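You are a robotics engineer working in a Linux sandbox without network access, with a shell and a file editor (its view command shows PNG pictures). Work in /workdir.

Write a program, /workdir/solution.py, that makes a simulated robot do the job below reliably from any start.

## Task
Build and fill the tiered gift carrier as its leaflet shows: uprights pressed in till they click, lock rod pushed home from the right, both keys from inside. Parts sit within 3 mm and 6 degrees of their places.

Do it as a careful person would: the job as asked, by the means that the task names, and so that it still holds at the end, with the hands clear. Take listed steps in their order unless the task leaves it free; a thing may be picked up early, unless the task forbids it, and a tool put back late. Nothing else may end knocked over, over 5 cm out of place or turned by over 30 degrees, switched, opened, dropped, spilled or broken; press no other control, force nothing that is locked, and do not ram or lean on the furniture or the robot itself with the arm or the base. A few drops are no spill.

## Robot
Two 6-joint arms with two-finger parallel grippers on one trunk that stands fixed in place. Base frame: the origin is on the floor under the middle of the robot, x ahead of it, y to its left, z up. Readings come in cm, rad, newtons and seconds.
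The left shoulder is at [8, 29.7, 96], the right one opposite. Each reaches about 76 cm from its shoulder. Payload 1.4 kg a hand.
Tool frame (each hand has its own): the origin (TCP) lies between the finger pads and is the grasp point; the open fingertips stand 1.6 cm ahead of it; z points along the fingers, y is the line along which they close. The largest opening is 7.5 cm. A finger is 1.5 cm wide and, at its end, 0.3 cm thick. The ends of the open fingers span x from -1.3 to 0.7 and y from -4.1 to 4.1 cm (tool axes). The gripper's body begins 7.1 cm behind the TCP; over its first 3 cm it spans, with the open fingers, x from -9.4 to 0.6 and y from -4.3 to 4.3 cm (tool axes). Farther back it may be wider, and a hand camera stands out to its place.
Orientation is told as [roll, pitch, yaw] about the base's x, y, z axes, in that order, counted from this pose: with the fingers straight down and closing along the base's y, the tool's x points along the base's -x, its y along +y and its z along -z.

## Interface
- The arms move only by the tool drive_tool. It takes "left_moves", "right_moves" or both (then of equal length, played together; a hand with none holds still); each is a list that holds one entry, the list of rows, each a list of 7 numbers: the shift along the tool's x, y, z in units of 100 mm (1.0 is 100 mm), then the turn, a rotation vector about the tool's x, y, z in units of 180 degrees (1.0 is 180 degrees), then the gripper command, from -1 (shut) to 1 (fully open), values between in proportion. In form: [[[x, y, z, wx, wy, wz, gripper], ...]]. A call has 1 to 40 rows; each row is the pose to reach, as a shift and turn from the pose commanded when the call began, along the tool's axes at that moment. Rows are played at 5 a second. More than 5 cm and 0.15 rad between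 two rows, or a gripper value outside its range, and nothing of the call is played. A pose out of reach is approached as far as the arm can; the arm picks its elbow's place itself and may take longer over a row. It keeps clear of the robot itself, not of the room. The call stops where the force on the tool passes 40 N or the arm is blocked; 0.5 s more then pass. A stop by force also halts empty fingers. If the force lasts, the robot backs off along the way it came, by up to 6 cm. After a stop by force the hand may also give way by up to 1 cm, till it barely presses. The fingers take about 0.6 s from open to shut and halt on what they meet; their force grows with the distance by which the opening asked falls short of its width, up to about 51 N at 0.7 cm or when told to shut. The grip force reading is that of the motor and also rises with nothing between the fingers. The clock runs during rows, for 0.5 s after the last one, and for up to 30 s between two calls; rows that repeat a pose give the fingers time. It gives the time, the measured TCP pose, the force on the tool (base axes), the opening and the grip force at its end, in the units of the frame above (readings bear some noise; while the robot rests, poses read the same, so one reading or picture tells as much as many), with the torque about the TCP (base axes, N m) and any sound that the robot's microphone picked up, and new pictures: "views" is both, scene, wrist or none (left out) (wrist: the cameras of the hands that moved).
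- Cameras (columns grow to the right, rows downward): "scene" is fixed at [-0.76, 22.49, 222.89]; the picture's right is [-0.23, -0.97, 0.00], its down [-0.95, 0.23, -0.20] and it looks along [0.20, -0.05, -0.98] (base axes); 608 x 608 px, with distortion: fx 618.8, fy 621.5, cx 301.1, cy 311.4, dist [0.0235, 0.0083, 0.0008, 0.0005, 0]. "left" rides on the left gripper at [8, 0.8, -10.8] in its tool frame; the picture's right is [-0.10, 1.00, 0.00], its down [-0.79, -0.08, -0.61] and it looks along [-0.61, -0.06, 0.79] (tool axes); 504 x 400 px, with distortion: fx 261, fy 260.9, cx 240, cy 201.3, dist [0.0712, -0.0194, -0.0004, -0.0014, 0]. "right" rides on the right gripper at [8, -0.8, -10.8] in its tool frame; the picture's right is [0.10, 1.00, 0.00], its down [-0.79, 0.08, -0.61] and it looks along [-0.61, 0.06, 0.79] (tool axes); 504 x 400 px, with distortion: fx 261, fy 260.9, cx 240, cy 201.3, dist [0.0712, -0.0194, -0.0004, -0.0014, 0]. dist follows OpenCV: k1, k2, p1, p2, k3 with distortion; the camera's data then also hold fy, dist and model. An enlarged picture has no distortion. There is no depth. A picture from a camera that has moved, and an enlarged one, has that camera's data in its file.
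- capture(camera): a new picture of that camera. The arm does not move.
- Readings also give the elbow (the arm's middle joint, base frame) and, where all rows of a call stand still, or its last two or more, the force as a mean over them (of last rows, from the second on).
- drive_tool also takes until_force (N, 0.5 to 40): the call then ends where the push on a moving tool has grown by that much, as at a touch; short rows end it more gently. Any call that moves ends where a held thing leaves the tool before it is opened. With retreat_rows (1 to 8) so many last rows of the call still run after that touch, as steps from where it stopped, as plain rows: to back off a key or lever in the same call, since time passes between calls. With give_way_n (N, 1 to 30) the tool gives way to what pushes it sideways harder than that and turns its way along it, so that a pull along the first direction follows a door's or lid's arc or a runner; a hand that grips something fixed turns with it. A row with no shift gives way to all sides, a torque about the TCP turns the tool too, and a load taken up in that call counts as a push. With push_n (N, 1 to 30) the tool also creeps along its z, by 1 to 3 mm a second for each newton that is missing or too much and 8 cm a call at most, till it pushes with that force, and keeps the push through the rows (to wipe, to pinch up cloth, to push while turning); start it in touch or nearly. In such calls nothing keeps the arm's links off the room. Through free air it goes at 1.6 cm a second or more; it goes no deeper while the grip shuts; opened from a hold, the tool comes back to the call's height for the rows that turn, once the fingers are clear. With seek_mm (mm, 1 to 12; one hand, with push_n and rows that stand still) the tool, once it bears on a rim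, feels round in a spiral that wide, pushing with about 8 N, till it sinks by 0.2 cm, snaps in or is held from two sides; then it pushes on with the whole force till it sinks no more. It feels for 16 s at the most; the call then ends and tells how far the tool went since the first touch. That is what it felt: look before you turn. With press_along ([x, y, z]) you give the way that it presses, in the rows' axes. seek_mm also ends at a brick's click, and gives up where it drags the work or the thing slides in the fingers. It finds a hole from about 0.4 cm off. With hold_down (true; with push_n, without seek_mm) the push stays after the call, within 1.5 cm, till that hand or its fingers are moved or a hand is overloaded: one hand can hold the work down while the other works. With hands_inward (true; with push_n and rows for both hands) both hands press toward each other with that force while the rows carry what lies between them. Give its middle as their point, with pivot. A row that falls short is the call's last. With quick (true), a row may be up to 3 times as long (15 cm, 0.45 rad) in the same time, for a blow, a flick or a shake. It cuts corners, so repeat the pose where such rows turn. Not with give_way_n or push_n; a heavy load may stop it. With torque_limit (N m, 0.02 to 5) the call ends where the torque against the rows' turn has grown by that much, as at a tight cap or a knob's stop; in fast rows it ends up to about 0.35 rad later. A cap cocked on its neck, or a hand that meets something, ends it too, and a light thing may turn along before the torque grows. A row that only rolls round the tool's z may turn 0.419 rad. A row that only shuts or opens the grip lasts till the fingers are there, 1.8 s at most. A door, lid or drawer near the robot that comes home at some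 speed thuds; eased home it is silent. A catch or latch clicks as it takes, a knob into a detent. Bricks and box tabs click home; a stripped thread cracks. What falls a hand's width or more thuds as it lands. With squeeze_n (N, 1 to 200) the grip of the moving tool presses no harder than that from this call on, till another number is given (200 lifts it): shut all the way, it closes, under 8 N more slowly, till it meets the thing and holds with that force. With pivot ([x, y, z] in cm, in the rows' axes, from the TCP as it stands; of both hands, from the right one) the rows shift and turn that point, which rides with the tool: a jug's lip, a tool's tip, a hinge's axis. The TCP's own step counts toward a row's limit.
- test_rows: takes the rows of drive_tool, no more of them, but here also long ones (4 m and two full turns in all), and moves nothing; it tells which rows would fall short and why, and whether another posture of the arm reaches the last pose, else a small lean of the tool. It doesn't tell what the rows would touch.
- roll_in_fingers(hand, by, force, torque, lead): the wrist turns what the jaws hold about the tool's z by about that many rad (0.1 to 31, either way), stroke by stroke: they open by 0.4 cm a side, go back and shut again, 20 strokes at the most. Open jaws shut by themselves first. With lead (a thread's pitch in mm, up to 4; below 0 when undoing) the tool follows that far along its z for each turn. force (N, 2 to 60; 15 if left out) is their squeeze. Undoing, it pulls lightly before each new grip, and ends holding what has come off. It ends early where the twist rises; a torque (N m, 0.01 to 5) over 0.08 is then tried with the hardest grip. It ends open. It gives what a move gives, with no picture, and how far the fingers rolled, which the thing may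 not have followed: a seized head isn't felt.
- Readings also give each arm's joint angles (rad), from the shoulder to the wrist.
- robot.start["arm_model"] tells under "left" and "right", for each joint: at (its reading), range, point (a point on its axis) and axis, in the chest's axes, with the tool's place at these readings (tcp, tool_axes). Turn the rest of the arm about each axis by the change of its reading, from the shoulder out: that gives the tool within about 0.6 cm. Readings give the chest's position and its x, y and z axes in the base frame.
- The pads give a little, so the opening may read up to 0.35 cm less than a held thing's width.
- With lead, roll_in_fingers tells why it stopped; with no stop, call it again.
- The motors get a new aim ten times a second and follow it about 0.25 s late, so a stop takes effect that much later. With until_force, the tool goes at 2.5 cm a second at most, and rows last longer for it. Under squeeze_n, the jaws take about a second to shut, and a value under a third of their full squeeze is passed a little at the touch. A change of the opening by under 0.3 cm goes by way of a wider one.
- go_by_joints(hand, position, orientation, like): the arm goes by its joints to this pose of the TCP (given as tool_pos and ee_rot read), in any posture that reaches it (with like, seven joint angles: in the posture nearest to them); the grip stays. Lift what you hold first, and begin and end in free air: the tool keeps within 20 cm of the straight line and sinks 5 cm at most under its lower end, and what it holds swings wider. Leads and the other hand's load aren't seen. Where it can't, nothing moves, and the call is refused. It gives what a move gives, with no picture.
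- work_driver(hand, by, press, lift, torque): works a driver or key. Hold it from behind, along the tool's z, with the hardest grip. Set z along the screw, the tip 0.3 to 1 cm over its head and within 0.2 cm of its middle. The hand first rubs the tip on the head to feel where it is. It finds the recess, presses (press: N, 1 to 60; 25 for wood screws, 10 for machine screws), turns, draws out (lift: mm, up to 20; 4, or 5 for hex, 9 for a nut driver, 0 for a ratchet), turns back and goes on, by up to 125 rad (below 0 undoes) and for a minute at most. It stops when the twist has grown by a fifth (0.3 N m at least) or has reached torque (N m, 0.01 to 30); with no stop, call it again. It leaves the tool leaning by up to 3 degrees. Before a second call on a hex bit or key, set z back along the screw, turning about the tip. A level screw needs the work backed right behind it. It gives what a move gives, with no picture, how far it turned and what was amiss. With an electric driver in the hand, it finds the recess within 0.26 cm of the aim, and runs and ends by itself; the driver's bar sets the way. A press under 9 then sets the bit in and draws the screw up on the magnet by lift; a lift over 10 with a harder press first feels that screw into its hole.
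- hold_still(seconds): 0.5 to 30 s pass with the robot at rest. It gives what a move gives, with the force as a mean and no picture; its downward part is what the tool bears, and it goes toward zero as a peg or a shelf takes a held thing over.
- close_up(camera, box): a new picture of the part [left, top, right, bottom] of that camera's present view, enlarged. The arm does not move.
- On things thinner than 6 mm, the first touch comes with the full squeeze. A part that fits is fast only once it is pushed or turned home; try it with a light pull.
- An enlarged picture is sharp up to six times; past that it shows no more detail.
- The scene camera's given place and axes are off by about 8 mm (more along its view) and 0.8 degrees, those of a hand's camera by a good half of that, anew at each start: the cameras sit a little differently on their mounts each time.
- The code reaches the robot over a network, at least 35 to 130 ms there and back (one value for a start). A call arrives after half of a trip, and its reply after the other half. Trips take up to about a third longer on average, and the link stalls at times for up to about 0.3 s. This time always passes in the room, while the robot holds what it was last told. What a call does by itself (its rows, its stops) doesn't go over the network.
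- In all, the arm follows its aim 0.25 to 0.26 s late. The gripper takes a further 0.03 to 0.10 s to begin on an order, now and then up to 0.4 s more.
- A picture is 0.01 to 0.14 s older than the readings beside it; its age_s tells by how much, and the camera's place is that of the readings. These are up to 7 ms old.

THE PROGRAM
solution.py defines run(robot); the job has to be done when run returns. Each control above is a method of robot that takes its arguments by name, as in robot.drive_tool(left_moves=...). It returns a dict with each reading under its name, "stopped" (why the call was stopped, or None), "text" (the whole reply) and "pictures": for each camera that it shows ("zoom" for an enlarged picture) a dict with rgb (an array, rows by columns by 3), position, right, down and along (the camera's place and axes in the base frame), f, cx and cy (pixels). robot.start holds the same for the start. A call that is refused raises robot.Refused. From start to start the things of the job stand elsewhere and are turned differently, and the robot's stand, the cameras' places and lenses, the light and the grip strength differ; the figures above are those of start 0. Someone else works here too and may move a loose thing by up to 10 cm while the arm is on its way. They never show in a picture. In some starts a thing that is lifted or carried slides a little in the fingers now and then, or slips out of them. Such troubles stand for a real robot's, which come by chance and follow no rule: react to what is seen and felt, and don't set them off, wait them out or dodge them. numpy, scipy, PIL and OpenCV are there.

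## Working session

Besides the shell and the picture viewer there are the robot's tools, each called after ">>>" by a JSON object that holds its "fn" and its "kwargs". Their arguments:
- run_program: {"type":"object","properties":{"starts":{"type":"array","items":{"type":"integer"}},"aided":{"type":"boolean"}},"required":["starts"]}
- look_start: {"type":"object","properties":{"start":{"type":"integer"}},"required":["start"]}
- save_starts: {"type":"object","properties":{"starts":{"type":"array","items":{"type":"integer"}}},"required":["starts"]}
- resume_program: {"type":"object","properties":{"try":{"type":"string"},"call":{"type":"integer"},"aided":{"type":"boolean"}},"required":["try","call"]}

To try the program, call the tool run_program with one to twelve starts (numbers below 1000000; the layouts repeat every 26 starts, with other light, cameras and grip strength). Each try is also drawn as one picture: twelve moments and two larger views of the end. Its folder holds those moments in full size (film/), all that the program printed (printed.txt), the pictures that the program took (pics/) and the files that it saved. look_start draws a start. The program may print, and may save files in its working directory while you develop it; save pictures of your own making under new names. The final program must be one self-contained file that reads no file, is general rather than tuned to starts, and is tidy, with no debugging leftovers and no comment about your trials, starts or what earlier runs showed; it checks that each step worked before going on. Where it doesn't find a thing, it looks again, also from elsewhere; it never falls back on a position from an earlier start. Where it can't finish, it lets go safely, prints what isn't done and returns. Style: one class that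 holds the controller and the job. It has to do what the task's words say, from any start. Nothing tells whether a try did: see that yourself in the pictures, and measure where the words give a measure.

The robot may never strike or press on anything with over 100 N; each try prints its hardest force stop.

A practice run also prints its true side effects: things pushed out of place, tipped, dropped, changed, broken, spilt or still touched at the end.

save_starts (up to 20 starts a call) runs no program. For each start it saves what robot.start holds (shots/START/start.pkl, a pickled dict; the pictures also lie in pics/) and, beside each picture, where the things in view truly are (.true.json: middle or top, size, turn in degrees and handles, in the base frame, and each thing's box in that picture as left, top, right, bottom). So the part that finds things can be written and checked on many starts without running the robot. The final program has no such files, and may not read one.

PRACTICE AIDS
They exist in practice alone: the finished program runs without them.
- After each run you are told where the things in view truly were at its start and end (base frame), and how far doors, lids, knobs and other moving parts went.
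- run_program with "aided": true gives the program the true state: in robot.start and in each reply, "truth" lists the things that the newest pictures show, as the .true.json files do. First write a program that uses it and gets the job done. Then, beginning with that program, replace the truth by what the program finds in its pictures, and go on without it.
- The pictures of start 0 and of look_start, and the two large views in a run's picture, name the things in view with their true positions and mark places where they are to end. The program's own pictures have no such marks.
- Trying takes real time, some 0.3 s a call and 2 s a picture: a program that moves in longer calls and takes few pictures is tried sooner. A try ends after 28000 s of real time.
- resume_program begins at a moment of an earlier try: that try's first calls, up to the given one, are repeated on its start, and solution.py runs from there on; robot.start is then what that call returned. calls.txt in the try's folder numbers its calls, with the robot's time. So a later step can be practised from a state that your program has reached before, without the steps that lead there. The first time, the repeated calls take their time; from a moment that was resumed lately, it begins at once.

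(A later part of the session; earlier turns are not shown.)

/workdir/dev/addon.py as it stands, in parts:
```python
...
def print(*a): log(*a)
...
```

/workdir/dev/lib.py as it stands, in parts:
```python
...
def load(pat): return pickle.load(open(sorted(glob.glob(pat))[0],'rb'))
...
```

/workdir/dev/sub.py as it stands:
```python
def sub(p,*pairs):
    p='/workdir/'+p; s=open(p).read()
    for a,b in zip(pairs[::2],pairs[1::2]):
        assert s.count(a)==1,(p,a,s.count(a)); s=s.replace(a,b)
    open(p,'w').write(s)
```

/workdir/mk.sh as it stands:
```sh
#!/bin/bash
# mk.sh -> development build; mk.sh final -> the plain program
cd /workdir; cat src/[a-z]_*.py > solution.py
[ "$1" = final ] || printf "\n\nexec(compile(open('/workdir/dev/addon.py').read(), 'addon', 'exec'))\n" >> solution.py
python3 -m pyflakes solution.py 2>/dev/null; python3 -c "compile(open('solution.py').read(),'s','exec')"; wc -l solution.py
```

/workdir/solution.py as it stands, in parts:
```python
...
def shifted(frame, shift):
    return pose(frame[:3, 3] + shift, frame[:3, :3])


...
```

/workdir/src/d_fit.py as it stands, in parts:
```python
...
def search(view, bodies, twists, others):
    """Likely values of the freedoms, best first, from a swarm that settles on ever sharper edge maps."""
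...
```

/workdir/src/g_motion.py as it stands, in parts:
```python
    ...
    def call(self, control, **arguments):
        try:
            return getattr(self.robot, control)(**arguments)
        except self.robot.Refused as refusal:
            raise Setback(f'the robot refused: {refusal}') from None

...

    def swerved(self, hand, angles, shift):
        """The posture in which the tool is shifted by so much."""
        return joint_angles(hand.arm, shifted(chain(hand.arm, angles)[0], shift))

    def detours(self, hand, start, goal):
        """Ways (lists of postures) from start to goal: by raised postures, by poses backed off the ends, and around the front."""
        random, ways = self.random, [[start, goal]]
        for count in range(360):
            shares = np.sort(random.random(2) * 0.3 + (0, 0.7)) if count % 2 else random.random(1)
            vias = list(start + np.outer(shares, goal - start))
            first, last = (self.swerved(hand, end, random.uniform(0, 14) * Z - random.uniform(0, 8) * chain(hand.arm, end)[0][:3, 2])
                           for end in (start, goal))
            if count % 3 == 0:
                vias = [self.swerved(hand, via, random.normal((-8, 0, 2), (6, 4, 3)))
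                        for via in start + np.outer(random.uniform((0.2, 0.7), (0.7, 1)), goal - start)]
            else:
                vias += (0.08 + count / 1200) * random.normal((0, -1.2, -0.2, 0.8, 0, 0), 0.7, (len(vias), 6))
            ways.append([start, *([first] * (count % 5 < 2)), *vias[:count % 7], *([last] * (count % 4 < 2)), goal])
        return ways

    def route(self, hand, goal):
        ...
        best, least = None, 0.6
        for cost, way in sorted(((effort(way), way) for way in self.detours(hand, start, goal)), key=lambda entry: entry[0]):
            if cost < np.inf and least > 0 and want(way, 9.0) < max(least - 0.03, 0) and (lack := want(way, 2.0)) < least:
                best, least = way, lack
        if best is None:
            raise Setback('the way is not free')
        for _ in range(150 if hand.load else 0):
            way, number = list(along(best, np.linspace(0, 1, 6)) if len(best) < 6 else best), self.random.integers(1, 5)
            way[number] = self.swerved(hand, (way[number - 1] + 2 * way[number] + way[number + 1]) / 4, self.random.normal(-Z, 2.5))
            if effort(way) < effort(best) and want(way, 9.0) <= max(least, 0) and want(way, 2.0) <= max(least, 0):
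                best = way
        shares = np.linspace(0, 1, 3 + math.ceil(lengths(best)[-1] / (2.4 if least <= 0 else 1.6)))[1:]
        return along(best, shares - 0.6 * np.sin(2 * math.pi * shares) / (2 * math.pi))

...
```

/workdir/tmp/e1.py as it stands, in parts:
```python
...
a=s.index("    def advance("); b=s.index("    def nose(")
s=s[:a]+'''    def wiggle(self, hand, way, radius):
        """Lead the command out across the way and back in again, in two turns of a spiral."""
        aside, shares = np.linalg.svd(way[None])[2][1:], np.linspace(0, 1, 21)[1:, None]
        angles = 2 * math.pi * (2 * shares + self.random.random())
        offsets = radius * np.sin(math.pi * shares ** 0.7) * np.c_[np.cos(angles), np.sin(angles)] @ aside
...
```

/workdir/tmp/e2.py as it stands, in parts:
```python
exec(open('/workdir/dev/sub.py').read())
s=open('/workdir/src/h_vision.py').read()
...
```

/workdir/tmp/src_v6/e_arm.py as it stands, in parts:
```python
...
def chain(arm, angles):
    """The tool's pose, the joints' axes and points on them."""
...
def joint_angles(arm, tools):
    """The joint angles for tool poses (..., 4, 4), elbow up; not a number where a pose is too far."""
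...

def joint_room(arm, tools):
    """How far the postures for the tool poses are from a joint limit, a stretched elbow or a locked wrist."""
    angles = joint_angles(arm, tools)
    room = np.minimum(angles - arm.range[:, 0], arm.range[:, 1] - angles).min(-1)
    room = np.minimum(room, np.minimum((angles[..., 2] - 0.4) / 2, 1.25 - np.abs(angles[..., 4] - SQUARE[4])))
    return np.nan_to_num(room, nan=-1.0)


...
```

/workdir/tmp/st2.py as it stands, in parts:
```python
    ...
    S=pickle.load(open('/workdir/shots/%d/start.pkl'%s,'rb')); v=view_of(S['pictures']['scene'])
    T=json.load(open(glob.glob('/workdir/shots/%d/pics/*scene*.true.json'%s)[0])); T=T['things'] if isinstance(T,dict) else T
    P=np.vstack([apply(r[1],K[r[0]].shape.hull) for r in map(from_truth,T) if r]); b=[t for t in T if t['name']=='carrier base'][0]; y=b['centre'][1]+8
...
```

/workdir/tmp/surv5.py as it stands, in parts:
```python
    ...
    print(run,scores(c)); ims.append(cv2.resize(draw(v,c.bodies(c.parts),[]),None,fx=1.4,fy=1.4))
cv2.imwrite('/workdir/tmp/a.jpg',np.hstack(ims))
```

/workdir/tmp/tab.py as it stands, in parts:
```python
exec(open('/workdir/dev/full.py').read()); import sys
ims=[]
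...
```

```bash
cd /workdir && for s in 63 62 105; do echo "== $s"; n=$(grep -n "does not sit" runs/032_start$s/log.txt | head -1 | cut -d: -f1); m=$(head -$n runs/032_start$s/log.txt | grep -n ">insert" | tail -1 | cut -d: -f1); sed -n "$((m-22)),${n}p" runs/032_start$s/log.txt | grep -E "plan|off |ERR|>adv|<adv|>let_go|misfit|nose" | cut -c1-10,17-210 | sed 's/  */ /g'; done
```

```text
== 63
 381 644. plan ('right', 'cost 2.62', '', 'w', 2.97, 'z', '[0.10 0.18 -0.98]')
 400 679. ERR finger [0.15 -0.03 -0.16] sd [0.02 0.02 0.03] world [-1.10 -0.17 -0.05]
 400 679. off [0.29 0.08 -0.06][0.62 -0.12 0.37] held [0.60 -0.03 2.99][-116.97 -117.36 18.50]
 403 682. ERR finger [0.15 -0.04 -0.19] sd [0.01 0.02 0.03] world [-1.11 -0.17 -0.09]
 403 682. off [-0.01 -0.01 -0.15][-0.05 -0.20 0.18] held [0.59 -0.03 3.00][-117.00 -117.41 18.44]
 403 682. >advance right [37.77 -9.36 84.06] 
 404 684. mv r 1 cmd [-0.01 0.06 -0.35] got [-0.01 -0.04 -0.26] lead [0.17 0.06 -0.18] F [-0.5 -0.4 -0.9] op 2.94/0.00 nose[0.09 -0.00 0.90][0.08 0.07 -0.03]
 405 685. mv r 1 cmd [-0.01 0.10 -0.61] got [0.16 0.02 -0.67] lead [0.01 0.14 -0.12] F [-1.4 -1.8 -1.3] op 2.94/0.00 nose[0.09 0.15 0.23][-0.09 0.03 -0.05]
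 406 685. mv r 1 cmd [-0.17 0.08 -0.23] got [-0.10 0.12 -0.04] lead [-0.06 0.10 -0.31] F [ 0.9 -0.8 1.7] op 2.94/0.00 nose[-0.02 0.07 0.19][-0.03 -0.10 0.03]
 407 686. mv r 1 cmd [-0.07 -0.04 -0.19] got [-0.02 0.03 -0.02] lead [-0.11 0.03 -0.49] F [0.2 0.3 3.5] op 2.94/0.00 nose[-0.06 0.05 0.17][-0.03 -0.09 0.02]
 408 687. mv r 1 cmd [-0.05 -0.07 -0.17] got [-0.01 0.02 -0.03] lead [-0.15 -0.05 -0.63] F [0.7 0.5 4.9] op 2.94/0.00 nose[-0.08 0.06 0.14][0.19 0.01 0.07]
 409 688. mv r 1 cmd [0.00 -0.00 0.21] got [0.04 -0.07 0.04] lead [-0.19 0.02 -0.46] F [0.1 1.6 2.7] op 2.94/0.00 nose[-0.01 0.09 0.18][0.20 0.01 -0.04]
 409 688. <advance True
 411 688. ERR finger [0.09 -0.21 -0.39] sd [0.02 0.03 0.04] world [-1.29 -0.13 -0.28]
 411 688. >let_go right base [38.17 -9.95 80.79]
 417 696. misfit [-0.13 0.01 0.56]tilt 0.69 yaw -0.5
== 62
 413 716. plan ('right', 'cost 2.68', '', 'w', 2.97, 'z', '[0.05 -0.20 -0.98]')
 429 747. ERR finger [0.05 -0.11 0.08] sd [0.02 0.02 0.02] world [0.41 -0.92 -0.02]
 429 747. off [-0.19 0.08 -0.36][1.07 0.35 0.13] held [0.25 -0.01 2.80][-120.89 -121.25 12.59]
 433 750. ERR finger [0.06 -0.06 0.01] sd [0.01 0.01 0.02] world [0.45 -0.92 -0.09]
 433 750. off [-0.07 -0.01 -0.00][0.07 0.29 -0.00] held [0.23 -0.02 2.82][-120.79 -121.05 12.13]
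 433 750. >advance right [40.77 -7.73 83.67] 
 434 752. mv r 1 cmd [-0.02 0.05 -0.35] got [0.05 0.11 -0.27] lead [0.02 0.06 -0.15] F [-0.6 -0.3 0.2] op 2.94/0.00 nose[-0.03 0.07 1.03][-0.07 -0.30 -0.01]
 435 753. mv r 1 cmd [-0.07 -0.05 -0.63] got [0.01 0.04 -0.35] lead [-0.06 -0.03 -0.42] F [-0.5 0.4 3. ] op 2.94/0.00 nose[-0.08 0.11 0.69][0.33 -0.06 0.04]
 436 754. mv r 1 cmd [-0.09 -0.09 -0.69] got [-0.03 -0.16 -0.24] lead [-0.12 0.04 -0.87] F [-0.9 -0.5 3.1] op 2.94/0.00 nose[0.07 0.06 0.45][0.32 0.11 -0.15]
 437 755. mv r 1 cmd [-0.06 0.07 -0.35] got [-0.05 0.00 -0.11] lead [-0.13 0.10 -1.11] F [-0.6 -0.2 6.2] op 2.94/0.00 nose[0.06 0.01 0.34][0.32 0.11 0.08]
 438 755. mv r 1 cmd [-0.01 0.06 -0.11] got [0.05 -0.01 0.00] lead [-0.19 0.18 -1.22] F [-0.2 -0.1 3.7] op 2.94/0.00 nose[0.08 0.05 0.34][-0.01 -0.07 -0.13]
 439 756. mv r 1 cmd [-0.05 0.08 -0.00] got [-0.11 0.18 0.00] lead [-0.13 0.07 -1.22] F [-1.7 -1.5 4.2] op 2.94/0.00 nose[-0.11 -0.04 0.34][0.11 -0.07 0.16]
 440 761. mv r 20 cmd [0.00 0.00 0.00] got [0.09 -0.05 0.02] lead [-0.22 0.12 -1.24] F [1. 0.2 5.1] op 2.94/0.00 nose[-0.04 0.03 0.36][-0.05 -0.29 0.23]
 441 761. mv r 1 cmd [-0.03 -0.05 0.01] got [-0.01 0.00 0.00] lead [-0.24 0.08 -1.23] F [0.2 0.3 4.8] op 2.94/0.00 nose[-0.04 0.02 0.36][-0.05 -0.29 0.23]
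 442 762. mv r 1 cmd [0.00 0.00 0.70] got [0.01 -0.03 0.06] lead [-0.25 0.11 -0.59] F [ 0.5 -0.3 0.9] op 2.94/0.00 nose[-0.01 0.03 0.42][-0.05 -0.29 0.11]
 442 762. <advance True
 444 762. ERR finger [0.04 -0.12 -0.06] sd [0.02 0.02 0.03] world [0.39 -0.89 -0.17]
 444 762. >let_go right base [41.15 -8.27 80.62]
 450 772. misfit [-0.04 0.17 0.40]tilt 0.86 yaw -0.3
== 105
 370 654. ERR finger [-0.03 0.01 -0.14] sd [0.02 0.02 0.02] world [-0.62 0.14 -0.17]
 370 654. off [-0.38 0.06 -0.20][0.37 0.44 -1.18] held [-0.46 -0.04 3.84][-107.36 -108.99 32.21]
 373 657. ERR finger [-0.06 0.03 -0.17] sd [0.01 0.02 0.02] world [-0.60 0.16 -0.20]
 373 657. off [0.13 0.10 0.31][-0.23 -0.01 0.32] held [-0.47 -0.04 3.84][-107.36 -109.06 32.07]
 373 657. >advance right [41.92 -6.70 83.81] 
 374 660. mv r 1 cmd [0.12 -0.07 -0.34] got [0.19 0.00 -0.29] lead [0.06 0.22 -0.00] F [-0.5 -0.3 -1.4] op 2.92/0.00 nose[-0.08 0.09 1.34][0.26 0.11 0.35]
 375 660. mv r 1 cmd [-0.07 -0.06 -0.63] got [-0.17 0.11 -0.60] lead [0.16 0.05 -0.04] F [-1.4 -0.5 -1.6] op 2.92/0.00 nose[-0.19 -0.10 0.72][-0.14 0.08 0.36]
 376 661. mv r 1 cmd [0.09 -0.17 -0.73] got [0.21 -0.09 -0.29] lead [0.04 -0.03 -0.47] F [-0.9 0.5 2.9] op 2.92/0.00 nose[-0.09 0.13 0.45][0.28 0.38 0.02]
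 377 662. mv r 1 cmd [-0.12 -0.07 -0.44] got [0.00 0.07 -0.04] lead [-0.08 -0.17 -0.87] F [ 0.3 -0.9 2.6] op 2.92/0.00 nose[-0.15 0.15 0.41][0.51 0.40 -0.06]
 378 663. mv r 1 cmd [-0.12 -0.15 -0.28] got [0.05 -0.05 -0.05] lead [-0.25 -0.27 -1.10] F [-1.3 -1.7 5.6] op 2.92/0.00 nose[-0.10 0.20 0.36][0.51 0.40 -0.06]
 379 668. mv r 20 cmd [0.00 0.00 0.00] got [0.11 0.05 -0.03] lead [-0.36 -0.32 -1.07] F [-2.8 -0.7 5.5] op 2.92/0.00 nose[-0.12 0.30 0.33][0.33 0.26 -0.33]
 380 668. mv r 1 cmd [-0.28 -0.15 -0.07] got [-0.03 0.01 0.01] lead [-0.61 -0.48 -1.15] F [0. 0.2 4.3] op 2.92/0.00 nose[-0.15 0.28 0.35][0.63 0.47 -0.29]
 381 669. mv r 1 cmd [-0.00 -0.00 0.72] got [0.01 0.01 0.07] lead [-0.62 -0.49 -0.50] F [0.7 1. 0.9] op 2.92/0.00 nose[-0.16 0.30 0.42][0.63 0.47 -0.29]
 381 669. <advance True
 383 669. ERR finger [0.02 -0.05 0.03] sd [0.02 0.02 0.02] world [-0.63 0.09 0.00]
 383 669. >let_go right base [44.48 -6.16 80.70]
 389 679. misfit [0.20 -0.05 0.55]tilt 1.00 yaw 1.2
```

```bash
cd /workdir && cat > dev/mis.py <<'E'
import re,sys,glob,numpy as np,collections
S=collections.defaultdict(list)
for pat in sys.argv[1:]:
  for f in glob.glob('/workdir/runs/%s*/log.txt'%pat):
    for l in open(f):
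        m=re.search(r'DONE (.*) \[(.*)\]tilt (\S+) yaw (\S+)',l)
        if m and 'upright' not in m[1]: o=list(map(float,m[2].split())); S[m[1].split()[-1]].append((abs(o[0]),np.hypot(*o[:2]),o[2],float(m[3]),abs(float(m[4]))))
for k,v in S.items():
    v=np.array(v); print('%7s %3d'%(k,len(v)),' '.join('%s %s'%(n,np.percentile(v[:,i],[50,90,100]).round(2)) for i,n in enumerate('x xy z tilt yaw'.split())))
E
python3 dev/mis.py 029 032
```

```text
   tray  27 x [0.04 0.06 0.07] xy [0.05 0.08 0.09] z [0.02 0.06 0.08] tilt [0.04 0.08 0.1 ] yaw [0.1 0.2 0.3]
    tin  54 x [0.04 0.1  0.16] xy [0.07 0.15 0.17] z [0.05 0.11 0.16] tilt [0.05 0.1  0.18] yaw [0.1 0.2 0.4]
 finger  39 x [0.04 0.1  0.24] xy [0.08 0.19 0.33] z [-0.01  0.11  0.17] tilt [0.13 0.22 0.29] yaw [0.2  0.72 1.3 ]
    lid  13 x [0.01 0.04 0.08] xy [0.05 0.08 0.12] z [0.07 0.11 0.17] tilt [0.06 0.15 0.29] yaw [0.1 0.2 0.5]
    rod  13 x [0.07 0.11 0.15] xy [0.07 0.14 0.16] z [-0.02  0.02  0.02] tilt [0.03 0.06 0.06] yaw [0.3 0.5 0.5]
    bar  13 x [0.04 0.08 0.08] xy [0.07 0.08 0.12] z [0.05 0.07 0.08] tilt [0.09 0.13 0.24] yaw [0.2 0.3 0.3]
    key  26 x [0.04 0.08 0.13] xy [0.06 0.09 0.13] z [0.01 0.03 0.04] tilt [0.01 0.01 0.01] yaw [1.1  3.25 4.  ]
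```

```bash
cd /workdir && cp -r src tmp/src_v7 && ./mk.sh final && awk 'length>125 {print FILENAME": "FNR": "length}' src/*.py | wc -l; awk 'length>130 {print FILENAME": "FNR": "length}' src/*.py; python3 - <<'E'
import ast,re,collections
src=open('/workdir/solution.py').read(); T=ast.parse(src)
names=[n.name for n in ast.walk(T) if isinstance(n,(ast.FunctionDef,ast.ClassDef))]+[t.id for n in T.body if isinstance(n,ast.Assign) for t in ast.walk(n.targets[0]) if isinstance(t,ast.Name)]
for n in names:
    if len(re.findall(r'\b%s\b'%n,src))<2: print('unused',n)
for f in ast.walk(T):
    if isinstance(f,ast.FunctionDef):
        st={x.id for x in ast.walk(f) if isinstance(x,ast.Name) and isinstance(x.ctx,ast.Store)}|{a.arg for a in f.args.args}; ld={x.id for x in ast.walk(f) if isinstance(x,ast.Name) and isinstance(x.ctx,ast.Load)}
        if st-ld-{'_'}: print(f.name,st-ld-{'_'})
E
```

```text
2051 solution.py
11
src/g_motion.py: 104: 133
src/g_motion.py: 148: 132
unused run
unused __init__
swerved {'self'}
agreement {'self'}
places {'self'}
```

```bash
cd /workdir && python3 - <<'E'
exec(open('dev/sub.py').read())
sub('src/g_motion.py','''        """Ways (lists of postures) from start to goal: by raised postures, by poses backed off the ends, and around the front."""
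        random, ways = self.random, [[start, goal]]
''','''        """Ways (lists of postures) to the goal: by raised postures, backed off the ends, and around the front."""
        random, ways = self.random, [[start, goal]]
        backs = [-chain(hand.arm, end)[0][:3, 2] for end in (start, goal)]
''','''            first, last = (self.swerved(hand, end, random.uniform(0, 14) * Z - random.uniform(0, 8) * chain(hand.arm, end)[0][:3, 2])
                           for end in (start, goal))
''','''            first, last = (swerved(hand.arm, end, random.uniform(0, 14) * Z + random.uniform(0, 8) * back)
                           for end, back in zip((start, goal), backs))
''','''    def swerved(self, hand, angles, shift):
        """The posture in which the tool is shifted by so much."""
        return joint_angles(hand.arm, shifted(chain(hand.arm, angles)[0], shift))

''','','vias = [self.swerved(hand, via,','vias = [swerved(hand.arm, via,','''            way[number] = self.swerved(hand, (way[number - 1] + 2 * way[number] + way[number + 1]) / 4, self.random.normal(-Z, 2.5))
''','''            smooth = (way[number - 1] + 2 * way[number] + way[number + 1]) / 4
            way[number] = swerved(hand.arm, smooth, self.random.normal(-Z, 2.5))
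''')
sub('src/e_arm.py','''def joint_room(''','''def swerved(arm, angles, shift):
    """The posture in which the tool is shifted by so much."""
    return joint_angles(arm, shifted(chain(arm, angles)[0], shift))


def joint_room(''')
E
./mk.sh final; cp solution.py tmp/final_v1.py; tail -5 solution.py
```

```text
2054 solution.py
        print('Not done: ' + ', '.join(missing) if missing else 'The carrier is built.')


def run(robot):
    CarrierBuilder(robot).build()
```

>>> {"fn": "run_program", "kwargs": {"starts": [13,14,15,16]}}

```text
start 13: the program ran to its end; ended at 1335 s after 899 calls; force stops 0; side effects: none; picture: runs/033_start13/film.png
truly, at the start (base frame, cm): carrier base middle [48.3, 4.1, 75.2], turned -95.0 degrees; round-welled tray middle [48.2, 25.5, 76.2], turned -91.0 degrees; slotted tray middle [48.0, -18.1, 76.2], turned -95.0 degrees; little tea tin middle [46.1, 37.6, 75.3], turned -1.0 degrees; little tea tin middle [56.0, 50.2, 75.3], turned 59.0 degrees; little tea tin middle [53.8, 42.2, 75.3], turned 39.0 degrees; little tea tin middle [38.9, 43.5, 75.3], turned -130.0 degrees; wrapped tea finger middle [54.1, -48.4, 75.1], turned -87.0 degrees; wrapped tea finger middle [48.8, -37.6, 75.1], turned 103.0 degrees; wrapped tea finger middle [37.9, -40.2, 75.1], turned -111.0 degrees; carrier lid middle [63.1, 28.2, 75.7], turned -89.0 degrees; lock rod middle [66.0, -16.1, 74.5], turned -84.0 degrees; carrier handle bar middle [62.8, 7.8, 74.6], turned 96.0 degrees; brass handle key middle [33.4, -29.1, 74.8], turned -82.0 degrees; brass handle key middle [46.7, -31.7, 74.8], turned -108.0 degrees; carrier upright middle [35.5, 13.2, 74.6], turned -87.0 degrees
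truly, at the end (base frame, cm): carrier base middle [48.3, 4.2, 75.2], turned -95.0 degrees; round-welled tray middle [48.4, 4.3, 78.1], turned -95.0 degrees; slotted tray middle [48.4, 4.2, 82.0], turned -95.0 degrees; little tea tin middle [45.4, 1.0, 78.1], turned -22.0 degrees; little tea tin middle [50.7, 0.5, 78.1], turned 11.0 degrees; little tea tin middle [46.1, 8.0, 78.1], turned 17.0 degrees; little tea tin middle [51.4, 7.6, 78.1], turned -106.0 degrees; carrier lid middle [48.4, 4.2, 85.3], turned -95.0 degrees; lock rod middle [48.2, 3.6, 85.8], turned -95.0 degrees; carrier handle bar middle [48.3, 4.3, 91.2], turned 85.0 degrees; brass handle key middle [49.1, 12.7, 92.6], turned 83.0 degrees; brass handle key middle [47.6, -4.2, 92.6], turned -92.0 degrees; carrier upright middle [47.5, -4.4, 84.0], turned 84.0 degrees; carrier upright middle [49.1, 12.9, 84.0], turned 85.0 degrees
back right tin: it has been moved
The carrier is built.

start 14: the program ran to its end; ended at 2582 s after 806 calls; force stops 1, the hardest at 40 N; side effects: wk side1 on the floor; picture: runs/033_start14/film.png
truly, at the start (base frame, cm): carrier base middle [41.2, 5.0, 75.2], turned -92.0 degrees; round-welled tray middle [37.3, 29.7, 76.2], turned -94.0 degrees; slotted tray middle [40.4, -15.8, 76.2], turned -91.0 degrees; little tea tin middle [28.1, 43.8, 75.3], turned -117.0 degrees; little tea tin middle [41.5, 47.0, 75.3], turned 73.0 degrees; little tea tin middle [53.4, 50.6, 75.3], turned -75.0 degrees; little tea tin middle [53.7, 42.4, 75.3], turned -102.0 degrees; wrapped tea finger middle [34.5, -45.6, 75.1], turned 109.0 degrees; wrapped tea finger middle [50.4, -19.2, 75.1], turned -177.0 degrees; wrapped tea finger middle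 [50.0, -45.8, 75.1], turned -44.0 degrees; carrier lid middle [52.1, 27.4, 75.7], turned -89.0 degrees; lock rod middle [54.7, -23.9, 74.5], turned -88.0 degrees; carrier handle bar middle [55.2, 3.2, 74.6], turned -84.0 degrees; brass handle key middle [25.7, -25.8, 74.8], turned -110.0 degrees; brass handle key middle [46.2, -33.3, 74.8], turned -24.0 degrees; carrier upright middle [25.5, 16.1, 74.6], turned -88.0 degrees
truly, at the end (base frame, cm): carrier base middle [40.9, 5.2, 75.2], turned -91.0 degrees; round-welled tray middle [37.3, 29.7, 76.2], turned -94.0 degrees; slotted tray middle [40.4, -15.8, 76.2], turned -91.0 degrees; little tea tin middle [28.1, 43.8, 75.3], turned -117.0 degrees; little tea tin middle [41.5, 47.0, 75.3], turned 73.0 degrees; little tea tin middle [53.4, 50.6, 75.3], turned -75.0 degrees; little tea tin middle [53.7, 42.4, 75.3], turned -102.0 degrees; wrapped tea finger middle [34.5, -45.6, 75.1], turned 109.0 degrees; wrapped tea finger middle [50.4, -19.2, 75.1], turned -177.0 degrees; wrapped tea finger middle [50.0, -45.8, 75.1], turned -44.0 degrees; carrier lid middle [52.1, 27.4, 75.7], turned -89.0 degrees; lock rod middle [54.7, -23.9, 74.5], turned -88.0 degrees; carrier handle bar middle [55.2, 3.2, 74.6], turned -84.0 degrees; brass handle key middle [25.7, -25.8, 74.8], turned -110.0 degrees; brass handle key middle [46.2, -33.3, 74.8], turned -24.0 degrees; carrier upright middle [41.0, 13.8, 84.0], turned -92.0 degrees
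right upright: stopped in row 1 (right hand): the force on the tool passed its limit at 40 N (the readings are from after the stop); the commanded pose is now the measured one
right upright: it is not found
right upright: it is not found
right upright: it is not found
right upright: it is not found
right upright: it is not found
right upright: it is not found
right upright: it is not found
Stopped: the right upright could not be fitted
Not done: right upright, round-welled tray, back left tin, back right tin, front left tin, front right tin, slotted tray, left tea finger, right tea finger, middle tea finger, lid, lock rod, handle bar, left key, right key

start 15: the program ran to its end; ended at 1330 s after 844 calls; force stops 0; side effects: none; picture: runs/033_start15/film.png
truly, at the start (base frame, cm): carrier base middle [39.7, 3.1, 75.2], turned -81.0 degrees; round-welled tray middle [38.0, 25.5, 76.2], turned -90.0 degrees; slotted tray middle [36.9, -18.4, 76.2], turned -91.0 degrees; little tea tin middle [51.5, 42.3, 75.3], turned 174.0 degrees; little tea tin middle [32.4, 48.1, 75.3], turned -77.0 degrees; little tea tin middle [41.9, 38.6, 75.3], turned -24.0 degrees; little tea tin middle [54.0, 50.6, 75.3], turned 32.0 degrees; wrapped tea finger middle [35.4, -42.7, 75.1], turned -122.0 degrees; wrapped tea finger middle [48.4, -40.5, 75.1], turned -131.0 degrees; wrapped tea finger middle [46.4, -23.5, 75.1], turned -175.0 degrees; carrier lid middle [53.3, 26.0, 75.7], turned -95.0 degrees; lock rod middle [57.6, -14.5, 74.5], turned -90.0 degrees; carrier handle bar middle [52.5, 5.2, 74.6], turned -93.0 degrees; brass handle key middle [27.1, -33.5, 74.8], turned 121.0 degrees; brass handle key middle [26.2, -26.8, 74.8], turned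 121.0 degrees; carrier upright middle [25.5, 12.3, 74.6], turned -91.0 degrees
truly, at the end (base frame, cm): carrier base middle [39.7, 3.2, 75.2], turned -81.0 degrees; round-welled tray middle [39.7, 3.2, 78.1], turned -81.0 degrees; slotted tray middle [39.8, 3.2, 82.0], turned -81.0 degrees; little tea tin middle [41.7, 7.2, 78.1], turned 126.0 degrees; little tea tin middle [36.7, 6.4, 78.1], turned -166.0 degrees; little tea tin middle [42.9, 0.1, 78.1], turned -90.0 degrees; little tea tin middle [37.7, -0.6, 78.1], turned 13.0 degrees; carrier lid middle [39.8, 3.2, 85.3], turned -81.0 degrees; lock rod middle [39.8, 2.6, 85.8], turned -80.0 degrees; carrier handle bar middle [39.7, 3.2, 91.2], turned -81.0 degrees; brass handle key middle [41.0, -5.2, 92.6], turned -80.0 degrees; brass handle key middle [38.4, 11.5, 92.6], turned 96.0 degrees; carrier upright middle [38.3, 11.7, 84.0], turned -81.0 degrees; carrier upright middle [41.1, -5.4, 84.0], turned 99.0 degrees
handle bar: it has been moved
left key: the arm does not reach
right key: stopped in row 20 (right hand): the held thing left the tool; the commanded pose is now the measured one
The carrier is built.

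start 16: the program ran to its end; ended at 435 s after 153 calls; force stops 0; side effects: none; picture: runs/033_start16/film.png
truly, at the start (base frame, cm): carrier base middle [38.9, 5.9, 75.2], turned -89.0 degrees; round-welled tray middle [38.7, 34.4, 76.2], turned -92.0 degrees; slotted tray middle [38.0, -14.5, 76.2], turned -90.0 degrees; little tea tin middle [48.4, 53.9, 75.3], turned 105.0 degrees; little tea tin middle [26.1, 41.7, 75.3], turned -13.0 degrees; little tea tin middle [58.9, 50.6, 75.3], turned -71.0 degrees; little tea tin middle [40.1, 50.0, 75.3], turned -138.0 degrees; wrapped tea finger middle [47.9, -37.8, 75.1], turned -89.0 degrees; wrapped tea finger middle [44.3, -26.0, 75.1], turned 92.0 degrees; wrapped tea finger middle [29.5, -31.2, 75.1], turned 73.0 degrees; carrier lid middle [54.9, 30.4, 75.7], turned -89.0 degrees; lock rod middle [53.5, -19.7, 74.5], turned -94.0 degrees; carrier handle bar middle [51.3, 8.1, 74.6], turned -86.0 degrees; brass handle key middle [23.7, -14.9, 74.8], turned -82.0 degrees; brass handle key middle [25.5, -21.8, 74.8], turned 109.0 degrees; carrier upright middle [26.6, 21.3, 74.6], turned -90.0 degrees
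truly, at the end (base frame, cm): carrier base middle [38.9, 5.9, 75.2], turned -89.0 degrees; round-welled tray middle [38.7, 34.4, 76.2], turned -92.0 degrees; slotted tray middle [38.0, -14.5, 76.2], turned -90.0 degrees; little tea tin middle [48.4, 53.9, 75.3], turned 105.0 degrees; little tea tin middle [26.1, 41.7, 75.3], turned -13.0 degrees; little tea tin middle [58.9, 50.6, 75.3], turned -71.0 degrees; little tea tin middle [40.1, 50.0, 75.3], turned -138.0 degrees; wrapped tea finger middle [47.9, -37.8, 75.1], turned -89.0 degrees; wrapped tea finger middle [44.3, -26.0, 75.1], turned 92.0 degrees; wrapped tea finger middle [29.5, -31.2, 75.1], turned 73.0 degrees; carrier lid middle [54.9, 30.4, 75.7], turned -89.0 degrees; lock rod middle [53.5, -19.7, 74.5], turned -94.0 degrees; carrier handle bar middle [51.3, 8.1, 74.6], turned -86.0 degrees; carrier upright middle [38.8, 14.6, 84.0], turned -89.0 degrees; carrier upright middle [27.6, -0.2, 74.6], turned -92.0 degrees
right upright: no hand can take it there
right upright: no hand can take it there
right upright: no hand can take it there
right upright: no hand can take it there
right upright: no hand can take it there
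right upright: no hand can take it there
right upright: no hand can take it there
right upright: no hand can take it there
Stopped: the right upright could not be fitted
Not done: right upright, round-welled tray, back left tin, back right tin, front left tin, front right tin, slotted tray, left tea finger, right tea finger, middle tea finger, lid, lock rod, handle bar, left key, right key
```

View /workdir/runs/033_start14/film.png

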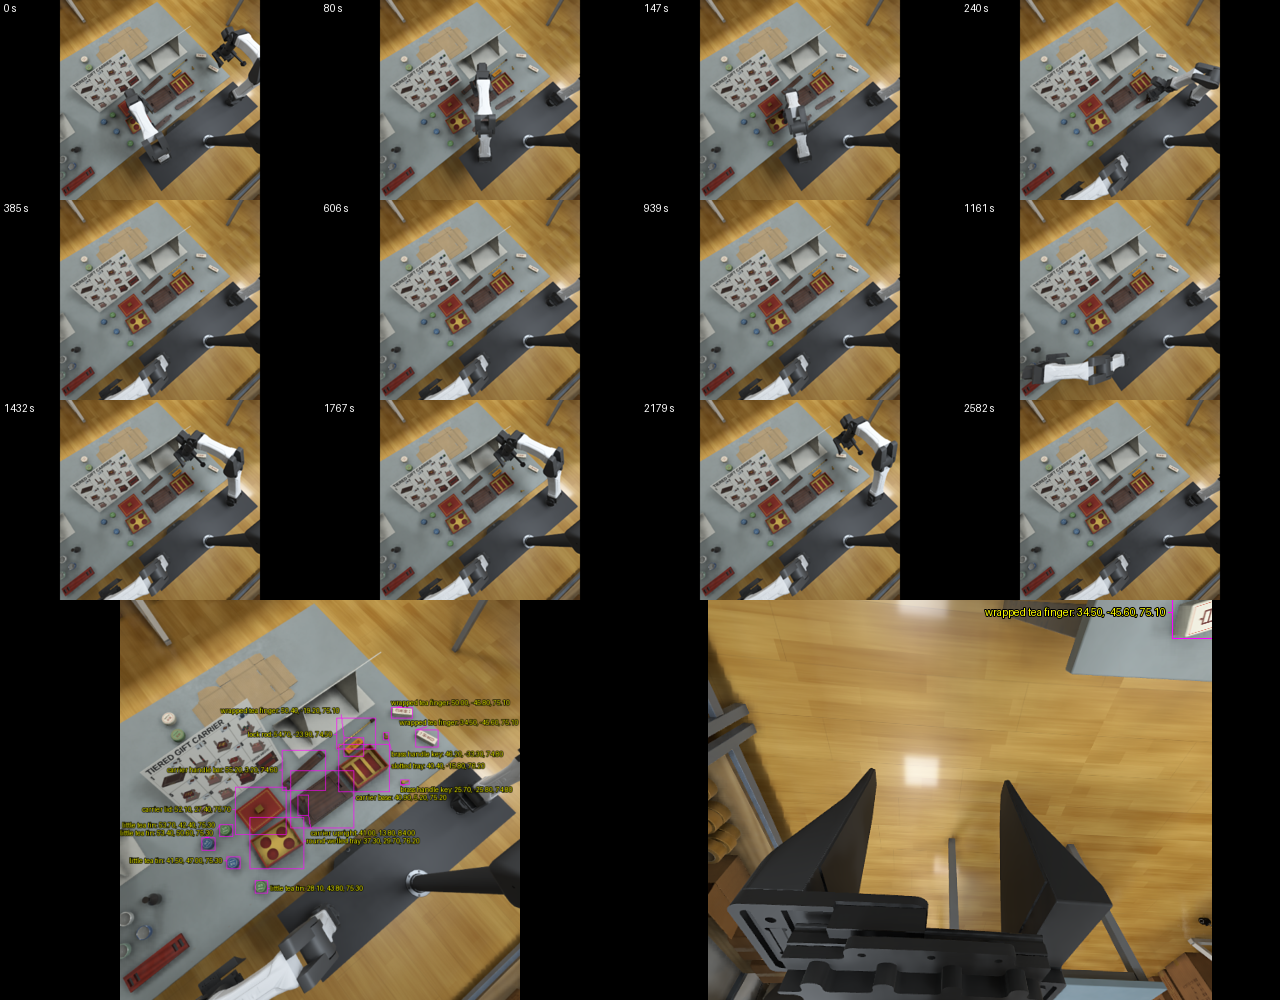

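```bash
cd /workdir; sed -n '60,125p' runs/033_start14/calls.txt | cut -c1-150 | awk '{print}' | head -70
```

```text
60 172.6 s close_up
61 173.6 s drive_tool
62 174.6 s drive_tool
63 175.4 s drive_tool
64 180.0 s drive_tool
65 180.9 s drive_tool
66 185.5 s drive_tool
67 186.3 s drive_tool
68 190.9 s drive_tool
69 191.9 s drive_tool
70 196.6 s drive_tool
71 197.8 s drive_tool
72 199.2 s drive_tool
73 200.4 s drive_tool
74 201.8 s drive_tool
75 203.2 s drive_tool
76 204.8 s drive_tool
77 205.1 s close_up
78 206.3 s close_up
79 211.7 s drive_tool
80 215.9 s drive_tool
81 217.0 s drive_tool
82 222.5 s drive_tool
83 227.1 s drive_tool
84 229.8 s drive_tool
85 229.9 s close_up
86 230.6 s close_up
87 232.4 s drive_tool
88 232.5 s close_up
89 233.8 s drive_tool
90 234.6 s drive_tool
91 235.5 s drive_tool
92 236.3 s drive_tool
93 237.3 s drive_tool
94 238.2 s drive_tool
95 239.8 s drive_tool
96 245.3 s drive_tool
97 249.9 s drive_tool
98 253.0 s drive_tool
99 253.1 s close_up
100 253.8 s close_up
101 254.4 s close_up
102 254.5 s close_up
103 254.7 s close_up
104 258.5 s drive_tool
105 263.5 s drive_tool
106 268.1 s drive_tool
107 271.0 s drive_tool
108 271.1 s close_up
109 277.3 s drive_tool
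110 281.9 s drive_tool
111 284.7 s drive_tool
112 285.7 s drive_tool
113 290.7 s drive_tool
114 295.3 s drive_tool
115 298.1 s drive_tool
116 298.3 s close_up
117 304.5 s drive_tool
118 309.2 s drive_tool
119 312.0 s drive_tool
120 317.0 s drive_tool
121 321.6 s drive_tool
122 324.0 s drive_tool
123 324.1 s close_up
124 329.9 s drive_tool
125 334.6 s drive_tool
```

```bash
cd /workdir && cat > tmp/pv.py <<'E'
# pv.py run height call... : montage of a final run's own pictures by call number
import sys,glob,os,cv2,numpy as np
d=glob.glob('/workdir/runs/%s'%sys.argv[1])[0]; H=int(sys.argv[2])
C=[int(l.split()[0]) for l in open(d+'/calls.txt') if 'close_up' in l]
F=sorted(glob.glob(d+'/pics/*zoom.png'),key=lambda f:int(os.path.basename(f).split('_')[0]))[-len(C):]
ims=[]
for n in map(int,sys.argv[3:]):
    im=cv2.imread(F[C.index(n)]); im=cv2.resize(im,(int(im.shape[1]*H/im.shape[0]),H),interpolation=cv2.INTER_AREA); cv2.putText(im,str(n),(4,16),0,0.6,(0,255,255),2); ims.append(im)
rows=[];row=[]
for im in ims:
    if sum(i.shape[1] for i in row)+im.shape[1]>1500: rows.append(row); row=[]
    row.append(im)
rows.append(row); rows=[np.hstack(r) for r in rows]; W=max(r.shape[1] for r in rows)
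cv2.imwrite('/workdir/tmp/a.jpg',np.vstack([np.pad(r,((0,0),(0,W-r.shape[1]),(0,0))) for r in rows]))
E
python3 tmp/pv.py 033_start14 380 78 85 86 88 99 102; head -3 runs/033_start14/calls.txt; sed -n '30,60p' runs/033_start14/calls.txt | tr '\n' ';'
```

```text
1 0.5 s close_up
2 0.7 s close_up
3 5.8 s drive_tool
30 108.0 s drive_tool;31 113.1 s drive_tool;32 117.8 s drive_tool;33 121.2 s drive_tool;34 121.3 s close_up;35 128.0 s drive_tool;36 132.6 s drive_tool;37 136.1 s drive_tool;38 137.1 s drive_tool;39 142.1 s drive_tool;40 146.8 s drive_tool;41 150.6 s drive_tool;42 150.8 s close_up;43 151.2 s close_up;44 152.6 s drive_tool;45 152.7 s close_up;46 154.1 s drive_tool;47 155.7 s drive_tool;48 156.9 s drive_tool;49 157.1 s close_up;50 164.3 s drive_tool;51 166.9 s drive_tool;52 167.0 s close_up;53 168.3 s drive_tool;54 168.4 s close_up;55 169.2 s close_up;56 170.5 s drive_tool;57 171.3 s drive_tool;58 172.1 s drive_tool;59 172.3 s close_up;60 172.6 s close_up;
```

View /workdir/tmp/a.jpg

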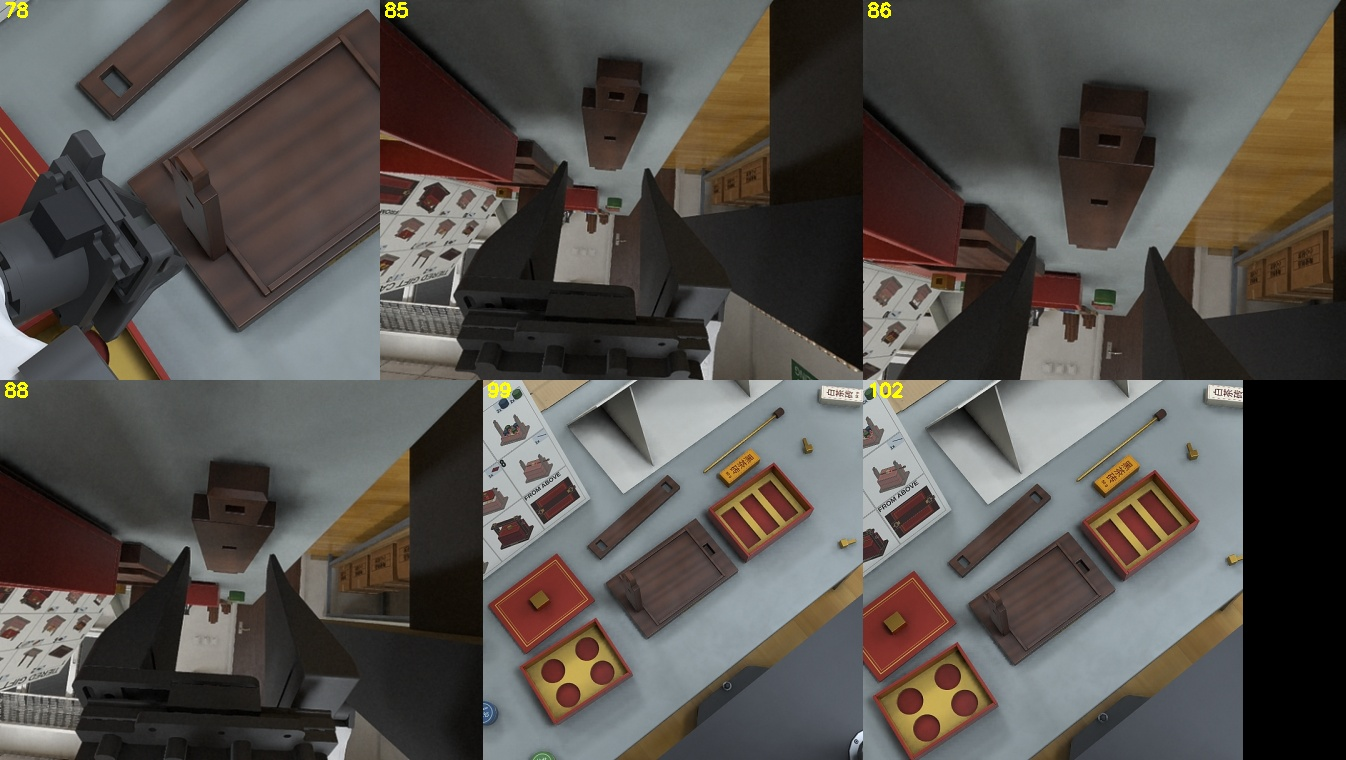

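```bash
cd /workdir && cat > solution.py <<'E'
def run(robot):
    print('\n'.join(l for l in robot.start['text'].split('\n') if not l.startswith(('left','chest'))))
    r=robot.capture(camera='right')
E
```

```text
(no output)
```

>>> {"fn": "resume_program", "kwargs": {"try": "033_start14", "call": 92}}

```text
start 14: the program ran to its end; ended at 237 s after 1 calls; force stops 0; side effects: none; picture: runs/034_start14/film.png
truly, at the start (base frame, cm): carrier base middle [41.2, 5.0, 75.2], turned -92.0 degrees; round-welled tray middle [37.3, 29.7, 76.2], turned -94.0 degrees; slotted tray middle [40.4, -15.8, 76.2], turned -91.0 degrees; little tea tin middle [28.1, 43.8, 75.3], turned -117.0 degrees; little tea tin middle [41.5, 47.0, 75.3], turned 73.0 degrees; little tea tin middle [53.4, 50.6, 75.3], turned -75.0 degrees; little tea tin middle [53.7, 42.4, 75.3], turned -102.0 degrees; wrapped tea finger middle [34.5, -45.6, 75.1], turned 109.0 degrees; wrapped tea finger middle [50.4, -19.2, 75.1], turned -177.0 degrees; wrapped tea finger middle [50.0, -45.8, 75.1], turned -44.0 degrees; carrier lid middle [52.1, 27.4, 75.7], turned -89.0 degrees; lock rod middle [54.7, -23.9, 74.5], turned -88.0 degrees; carrier handle bar middle [55.2, 3.2, 74.6], turned -84.0 degrees; brass handle key middle [25.7, -25.8, 74.8], turned -110.0 degrees; brass handle key middle [46.2, -33.3, 74.8], turned -24.0 degrees; carrier upright middle [25.5, 16.1, 74.6], turned -88.0 degrees
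truly, at the end (base frame, cm): carrier base middle [40.9, 5.2, 75.2], turned -91.0 degrees; round-welled tray middle [37.3, 29.7, 76.2], turned -94.0 degrees; slotted tray middle [40.4, -15.8, 76.2], turned -91.0 degrees; little tea tin middle [28.1, 43.8, 75.3], turned -117.0 degrees; little tea tin middle [41.5, 47.0, 75.3], turned 73.0 degrees; little tea tin middle [53.4, 50.6, 75.3], turned -75.0 degrees; little tea tin middle [53.7, 42.4, 75.3], turned -102.0 degrees; wrapped tea finger middle [34.5, -45.6, 75.1], turned 109.0 degrees; wrapped tea finger middle [50.4, -19.2, 75.1], turned -177.0 degrees; wrapped tea finger middle [50.0, -45.8, 75.1], turned -44.0 degrees; carrier lid middle [52.1, 27.4, 75.7], turned -89.0 degrees; lock rod middle [54.7, -23.9, 74.5], turned -88.0 degrees; carrier handle bar middle [55.2, 3.2, 74.6], turned -84.0 degrees; brass handle key middle [46.2, -33.3, 74.8], turned -24.0 degrees; carrier upright middle [41.0, 13.8, 84.0], turned -92.0 degrees; carrier upright middle [26.8, -8.5, 74.6], turned -97.0 degrees
time: 236.3
right_tool_pos: [26.55, -10.5, 75.38]
right_ee_rot: [0.017, -0.782, 1.497]
right_contact_force: [-8.2, -14.7, 23.0]
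right_ft_torque: [-0.14, -0.42, -0.28]
right_opening: 4.56
right_grasp_force: 0.1
right_joint angles: [0.494, 0.36, 0.0, 2.686, -0.38, 0.923, -0.848]
right_elbow: [15.89, -24.6, 120.7]
right joints allow a turn about the tool's z of: [3.142, -1.222]
```

>>> {"fn": "resume_program", "kwargs": {"try": "033_start14", "call": 93}}

```text
start 14: the program ran to its end; ended at 238 s after 1 calls; force stops 0; side effects: none; picture: runs/035_start14/film.png
truly, at the start (base frame, cm): carrier base middle [41.2, 5.0, 75.2], turned -92.0 degrees; round-welled tray middle [37.3, 29.7, 76.2], turned -94.0 degrees; slotted tray middle [40.4, -15.8, 76.2], turned -91.0 degrees; little tea tin middle [28.1, 43.8, 75.3], turned -117.0 degrees; little tea tin middle [41.5, 47.0, 75.3], turned 73.0 degrees; little tea tin middle [53.4, 50.6, 75.3], turned -75.0 degrees; little tea tin middle [53.7, 42.4, 75.3], turned -102.0 degrees; wrapped tea finger middle [34.5, -45.6, 75.1], turned 109.0 degrees; wrapped tea finger middle [50.4, -19.2, 75.1], turned -177.0 degrees; wrapped tea finger middle [50.0, -45.8, 75.1], turned -44.0 degrees; carrier lid middle [52.1, 27.4, 75.7], turned -89.0 degrees; lock rod middle [54.7, -23.9, 74.5], turned -88.0 degrees; carrier handle bar middle [55.2, 3.2, 74.6], turned -84.0 degrees; brass handle key middle [25.7, -25.8, 74.8], turned -110.0 degrees; brass handle key middle [46.2, -33.3, 74.8], turned -24.0 degrees; carrier upright middle [25.5, 16.1, 74.6], turned -88.0 degrees
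truly, at the end (base frame, cm): carrier base middle [40.9, 5.2, 75.2], turned -91.0 degrees; round-welled tray middle [37.3, 29.7, 76.2], turned -94.0 degrees; slotted tray middle [40.4, -15.8, 76.2], turned -91.0 degrees; little tea tin middle [28.1, 43.8, 75.3], turned -117.0 degrees; little tea tin middle [41.5, 47.0, 75.3], turned 73.0 degrees; little tea tin middle [53.4, 50.6, 75.3], turned -75.0 degrees; little tea tin middle [53.7, 42.4, 75.3], turned -102.0 degrees; wrapped tea finger middle [34.5, -45.6, 75.1], turned 109.0 degrees; wrapped tea finger middle [50.4, -19.2, 75.1], turned -177.0 degrees; wrapped tea finger middle [50.0, -45.8, 75.1], turned -44.0 degrees; carrier lid middle [52.1, 27.4, 75.7], turned -89.0 degrees; lock rod middle [54.7, -23.9, 74.5], turned -88.0 degrees; carrier handle bar middle [55.2, 3.2, 74.6], turned -84.0 degrees; brass handle key middle [46.2, -33.3, 74.8], turned -24.0 degrees; carrier upright middle [41.0, 13.8, 84.0], turned -92.0 degrees; carrier upright middle [26.8, -8.5, 74.6], turned -97.0 degrees
time: 237.3
right_tool_pos: [26.56, -10.5, 75.37]
right_ee_rot: [0.012, -0.784, 1.503]
right_contact_force: [-9.2, -15.7, 25.8]
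right_ft_torque: [-0.17, -0.48, -0.34]
right_opening: 4.53
right_grasp_force: 0.1
right_joint angles: [0.494, 0.361, 0.0, 2.688, -0.384, 0.922, -0.852]
right_elbow: [15.99, -24.6, 120.7]
right joints allow a turn about the tool's z of: [3.142, -1.047]
```

```bash
cd /workdir && cp tmp/final_v1.py solution.py && grep -n "def from_truth" -A16 dev/lib.py; python3 - <<'E'
exec(open('/workdir/dev/full.py').read())
import json
for k in range(13):
    f=sorted(glob.glob('/workdir/shots/%d/pics/*scene*.true.json'%k))[0]; T=json.load(open(f)); T=T if isinstance(T,list) else T['things']
    b=[t for t in T if t['name']=='carrier base']
    if b: print(k,np.round(b[0]['centre'][:2]),round(b[0]['yaw']+90),[(np.round(np.subtract(t['centre'],b[0]['centre'])[:2]).tolist(),round(t['yaw']+90)) for t in T if 'upright' in t['name']],len(T))
E
```

```text
22:def from_truth(t):
23-    x,y,z=t['centre']; a=t['yaw']*DEG; n=t['name']; z0=t['foot_top_z'][0]
24-    k={'carrier base':'base','round-welled tray':'round','slotted tray':'slotted','little tea tin':'tin','wrapped tea finger':'finger','carrier lid':'lid','lock rod':'rod','carrier handle bar':'bar','brass handle key':'key','carrier upright':'upright'}.get(n)
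25-    if k is None: return None
26-    F=flat(x,y,z0,a)
27-    if k=='rod': F=flat(x,y,z,a)@pose((0,0,0),turn(-Y*1.35*DEG))@pose((8.75,0,0))
28-    if k=='key': F=F@pose((-0.45,0,0))
29-    if k=='upright': F=flat(x,y,z,a)@pose((0,0,0),turn(Y*math.pi/2))@pose((0,0,-8.15))
30-    return k,F
31-def tool_pose(r,h): return pose(r[h+'_tool_pos'],Rotation.from_euler('xyz',r[h+'_ee_rot']).as_matrix()@np.diag([-1.,1,-1]))
32-def hand_bodies(S,T,op): return [(S['jaw1'],T@pose(Y*op/2)),(S['jaw0'],T@pose(-Y*op/2)),(S['palm'],T)]
33-def view_of(p): return make_view(p,camera_frame(p))
34-def raw(run):
35-    out=[]; f=open(sorted(glob.glob('/workdir/runs/%s/raw.pkl'%run) or glob.glob('/workdir/runs/%s*/raw.pkl'%run))[0],'rb')
36-    try:
37-        while True: out.append(pickle.load(f))
38-    except EOFError: return out
0 [39. 12.] -11 [([-13.0, 14.0], 4)] 16
1 [ 45. -11.] 3 [([-14.0, 10.0], 7)] 16
2 [39. 14.] -6 [([-12.0, 15.0], -8)] 16
3 [46.  7.] -4 [([-15.0, 10.0], 2)] 16
4 [39. -1.] -6 [([-13.0, 12.0], -12), ([-14.0, -10.0], 0)] 16
5 [40.  4.] 11 [([-15.0, 11.0], 1)] 16
6 [48. -5.] 4 [([-12.0, 11.0], -4)] 16
7 [46. -1.] -2 [([-14.0, 11.0], -9)] 16
8 [45.  5.] -2 [([-14.0, 9.0], -2)] 16
9 [43. -4.] -1 [([-12.0, 17.0], 5)] 16
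10 [40. -3.] 5 [([-13.0, 10.0], 0)] 16
11 [39. -5.] 4 [([-14.0, 14.0], -6)] 16
12 [43.  9.] 6 [([-12.0, 14.0], 3)] 16
```

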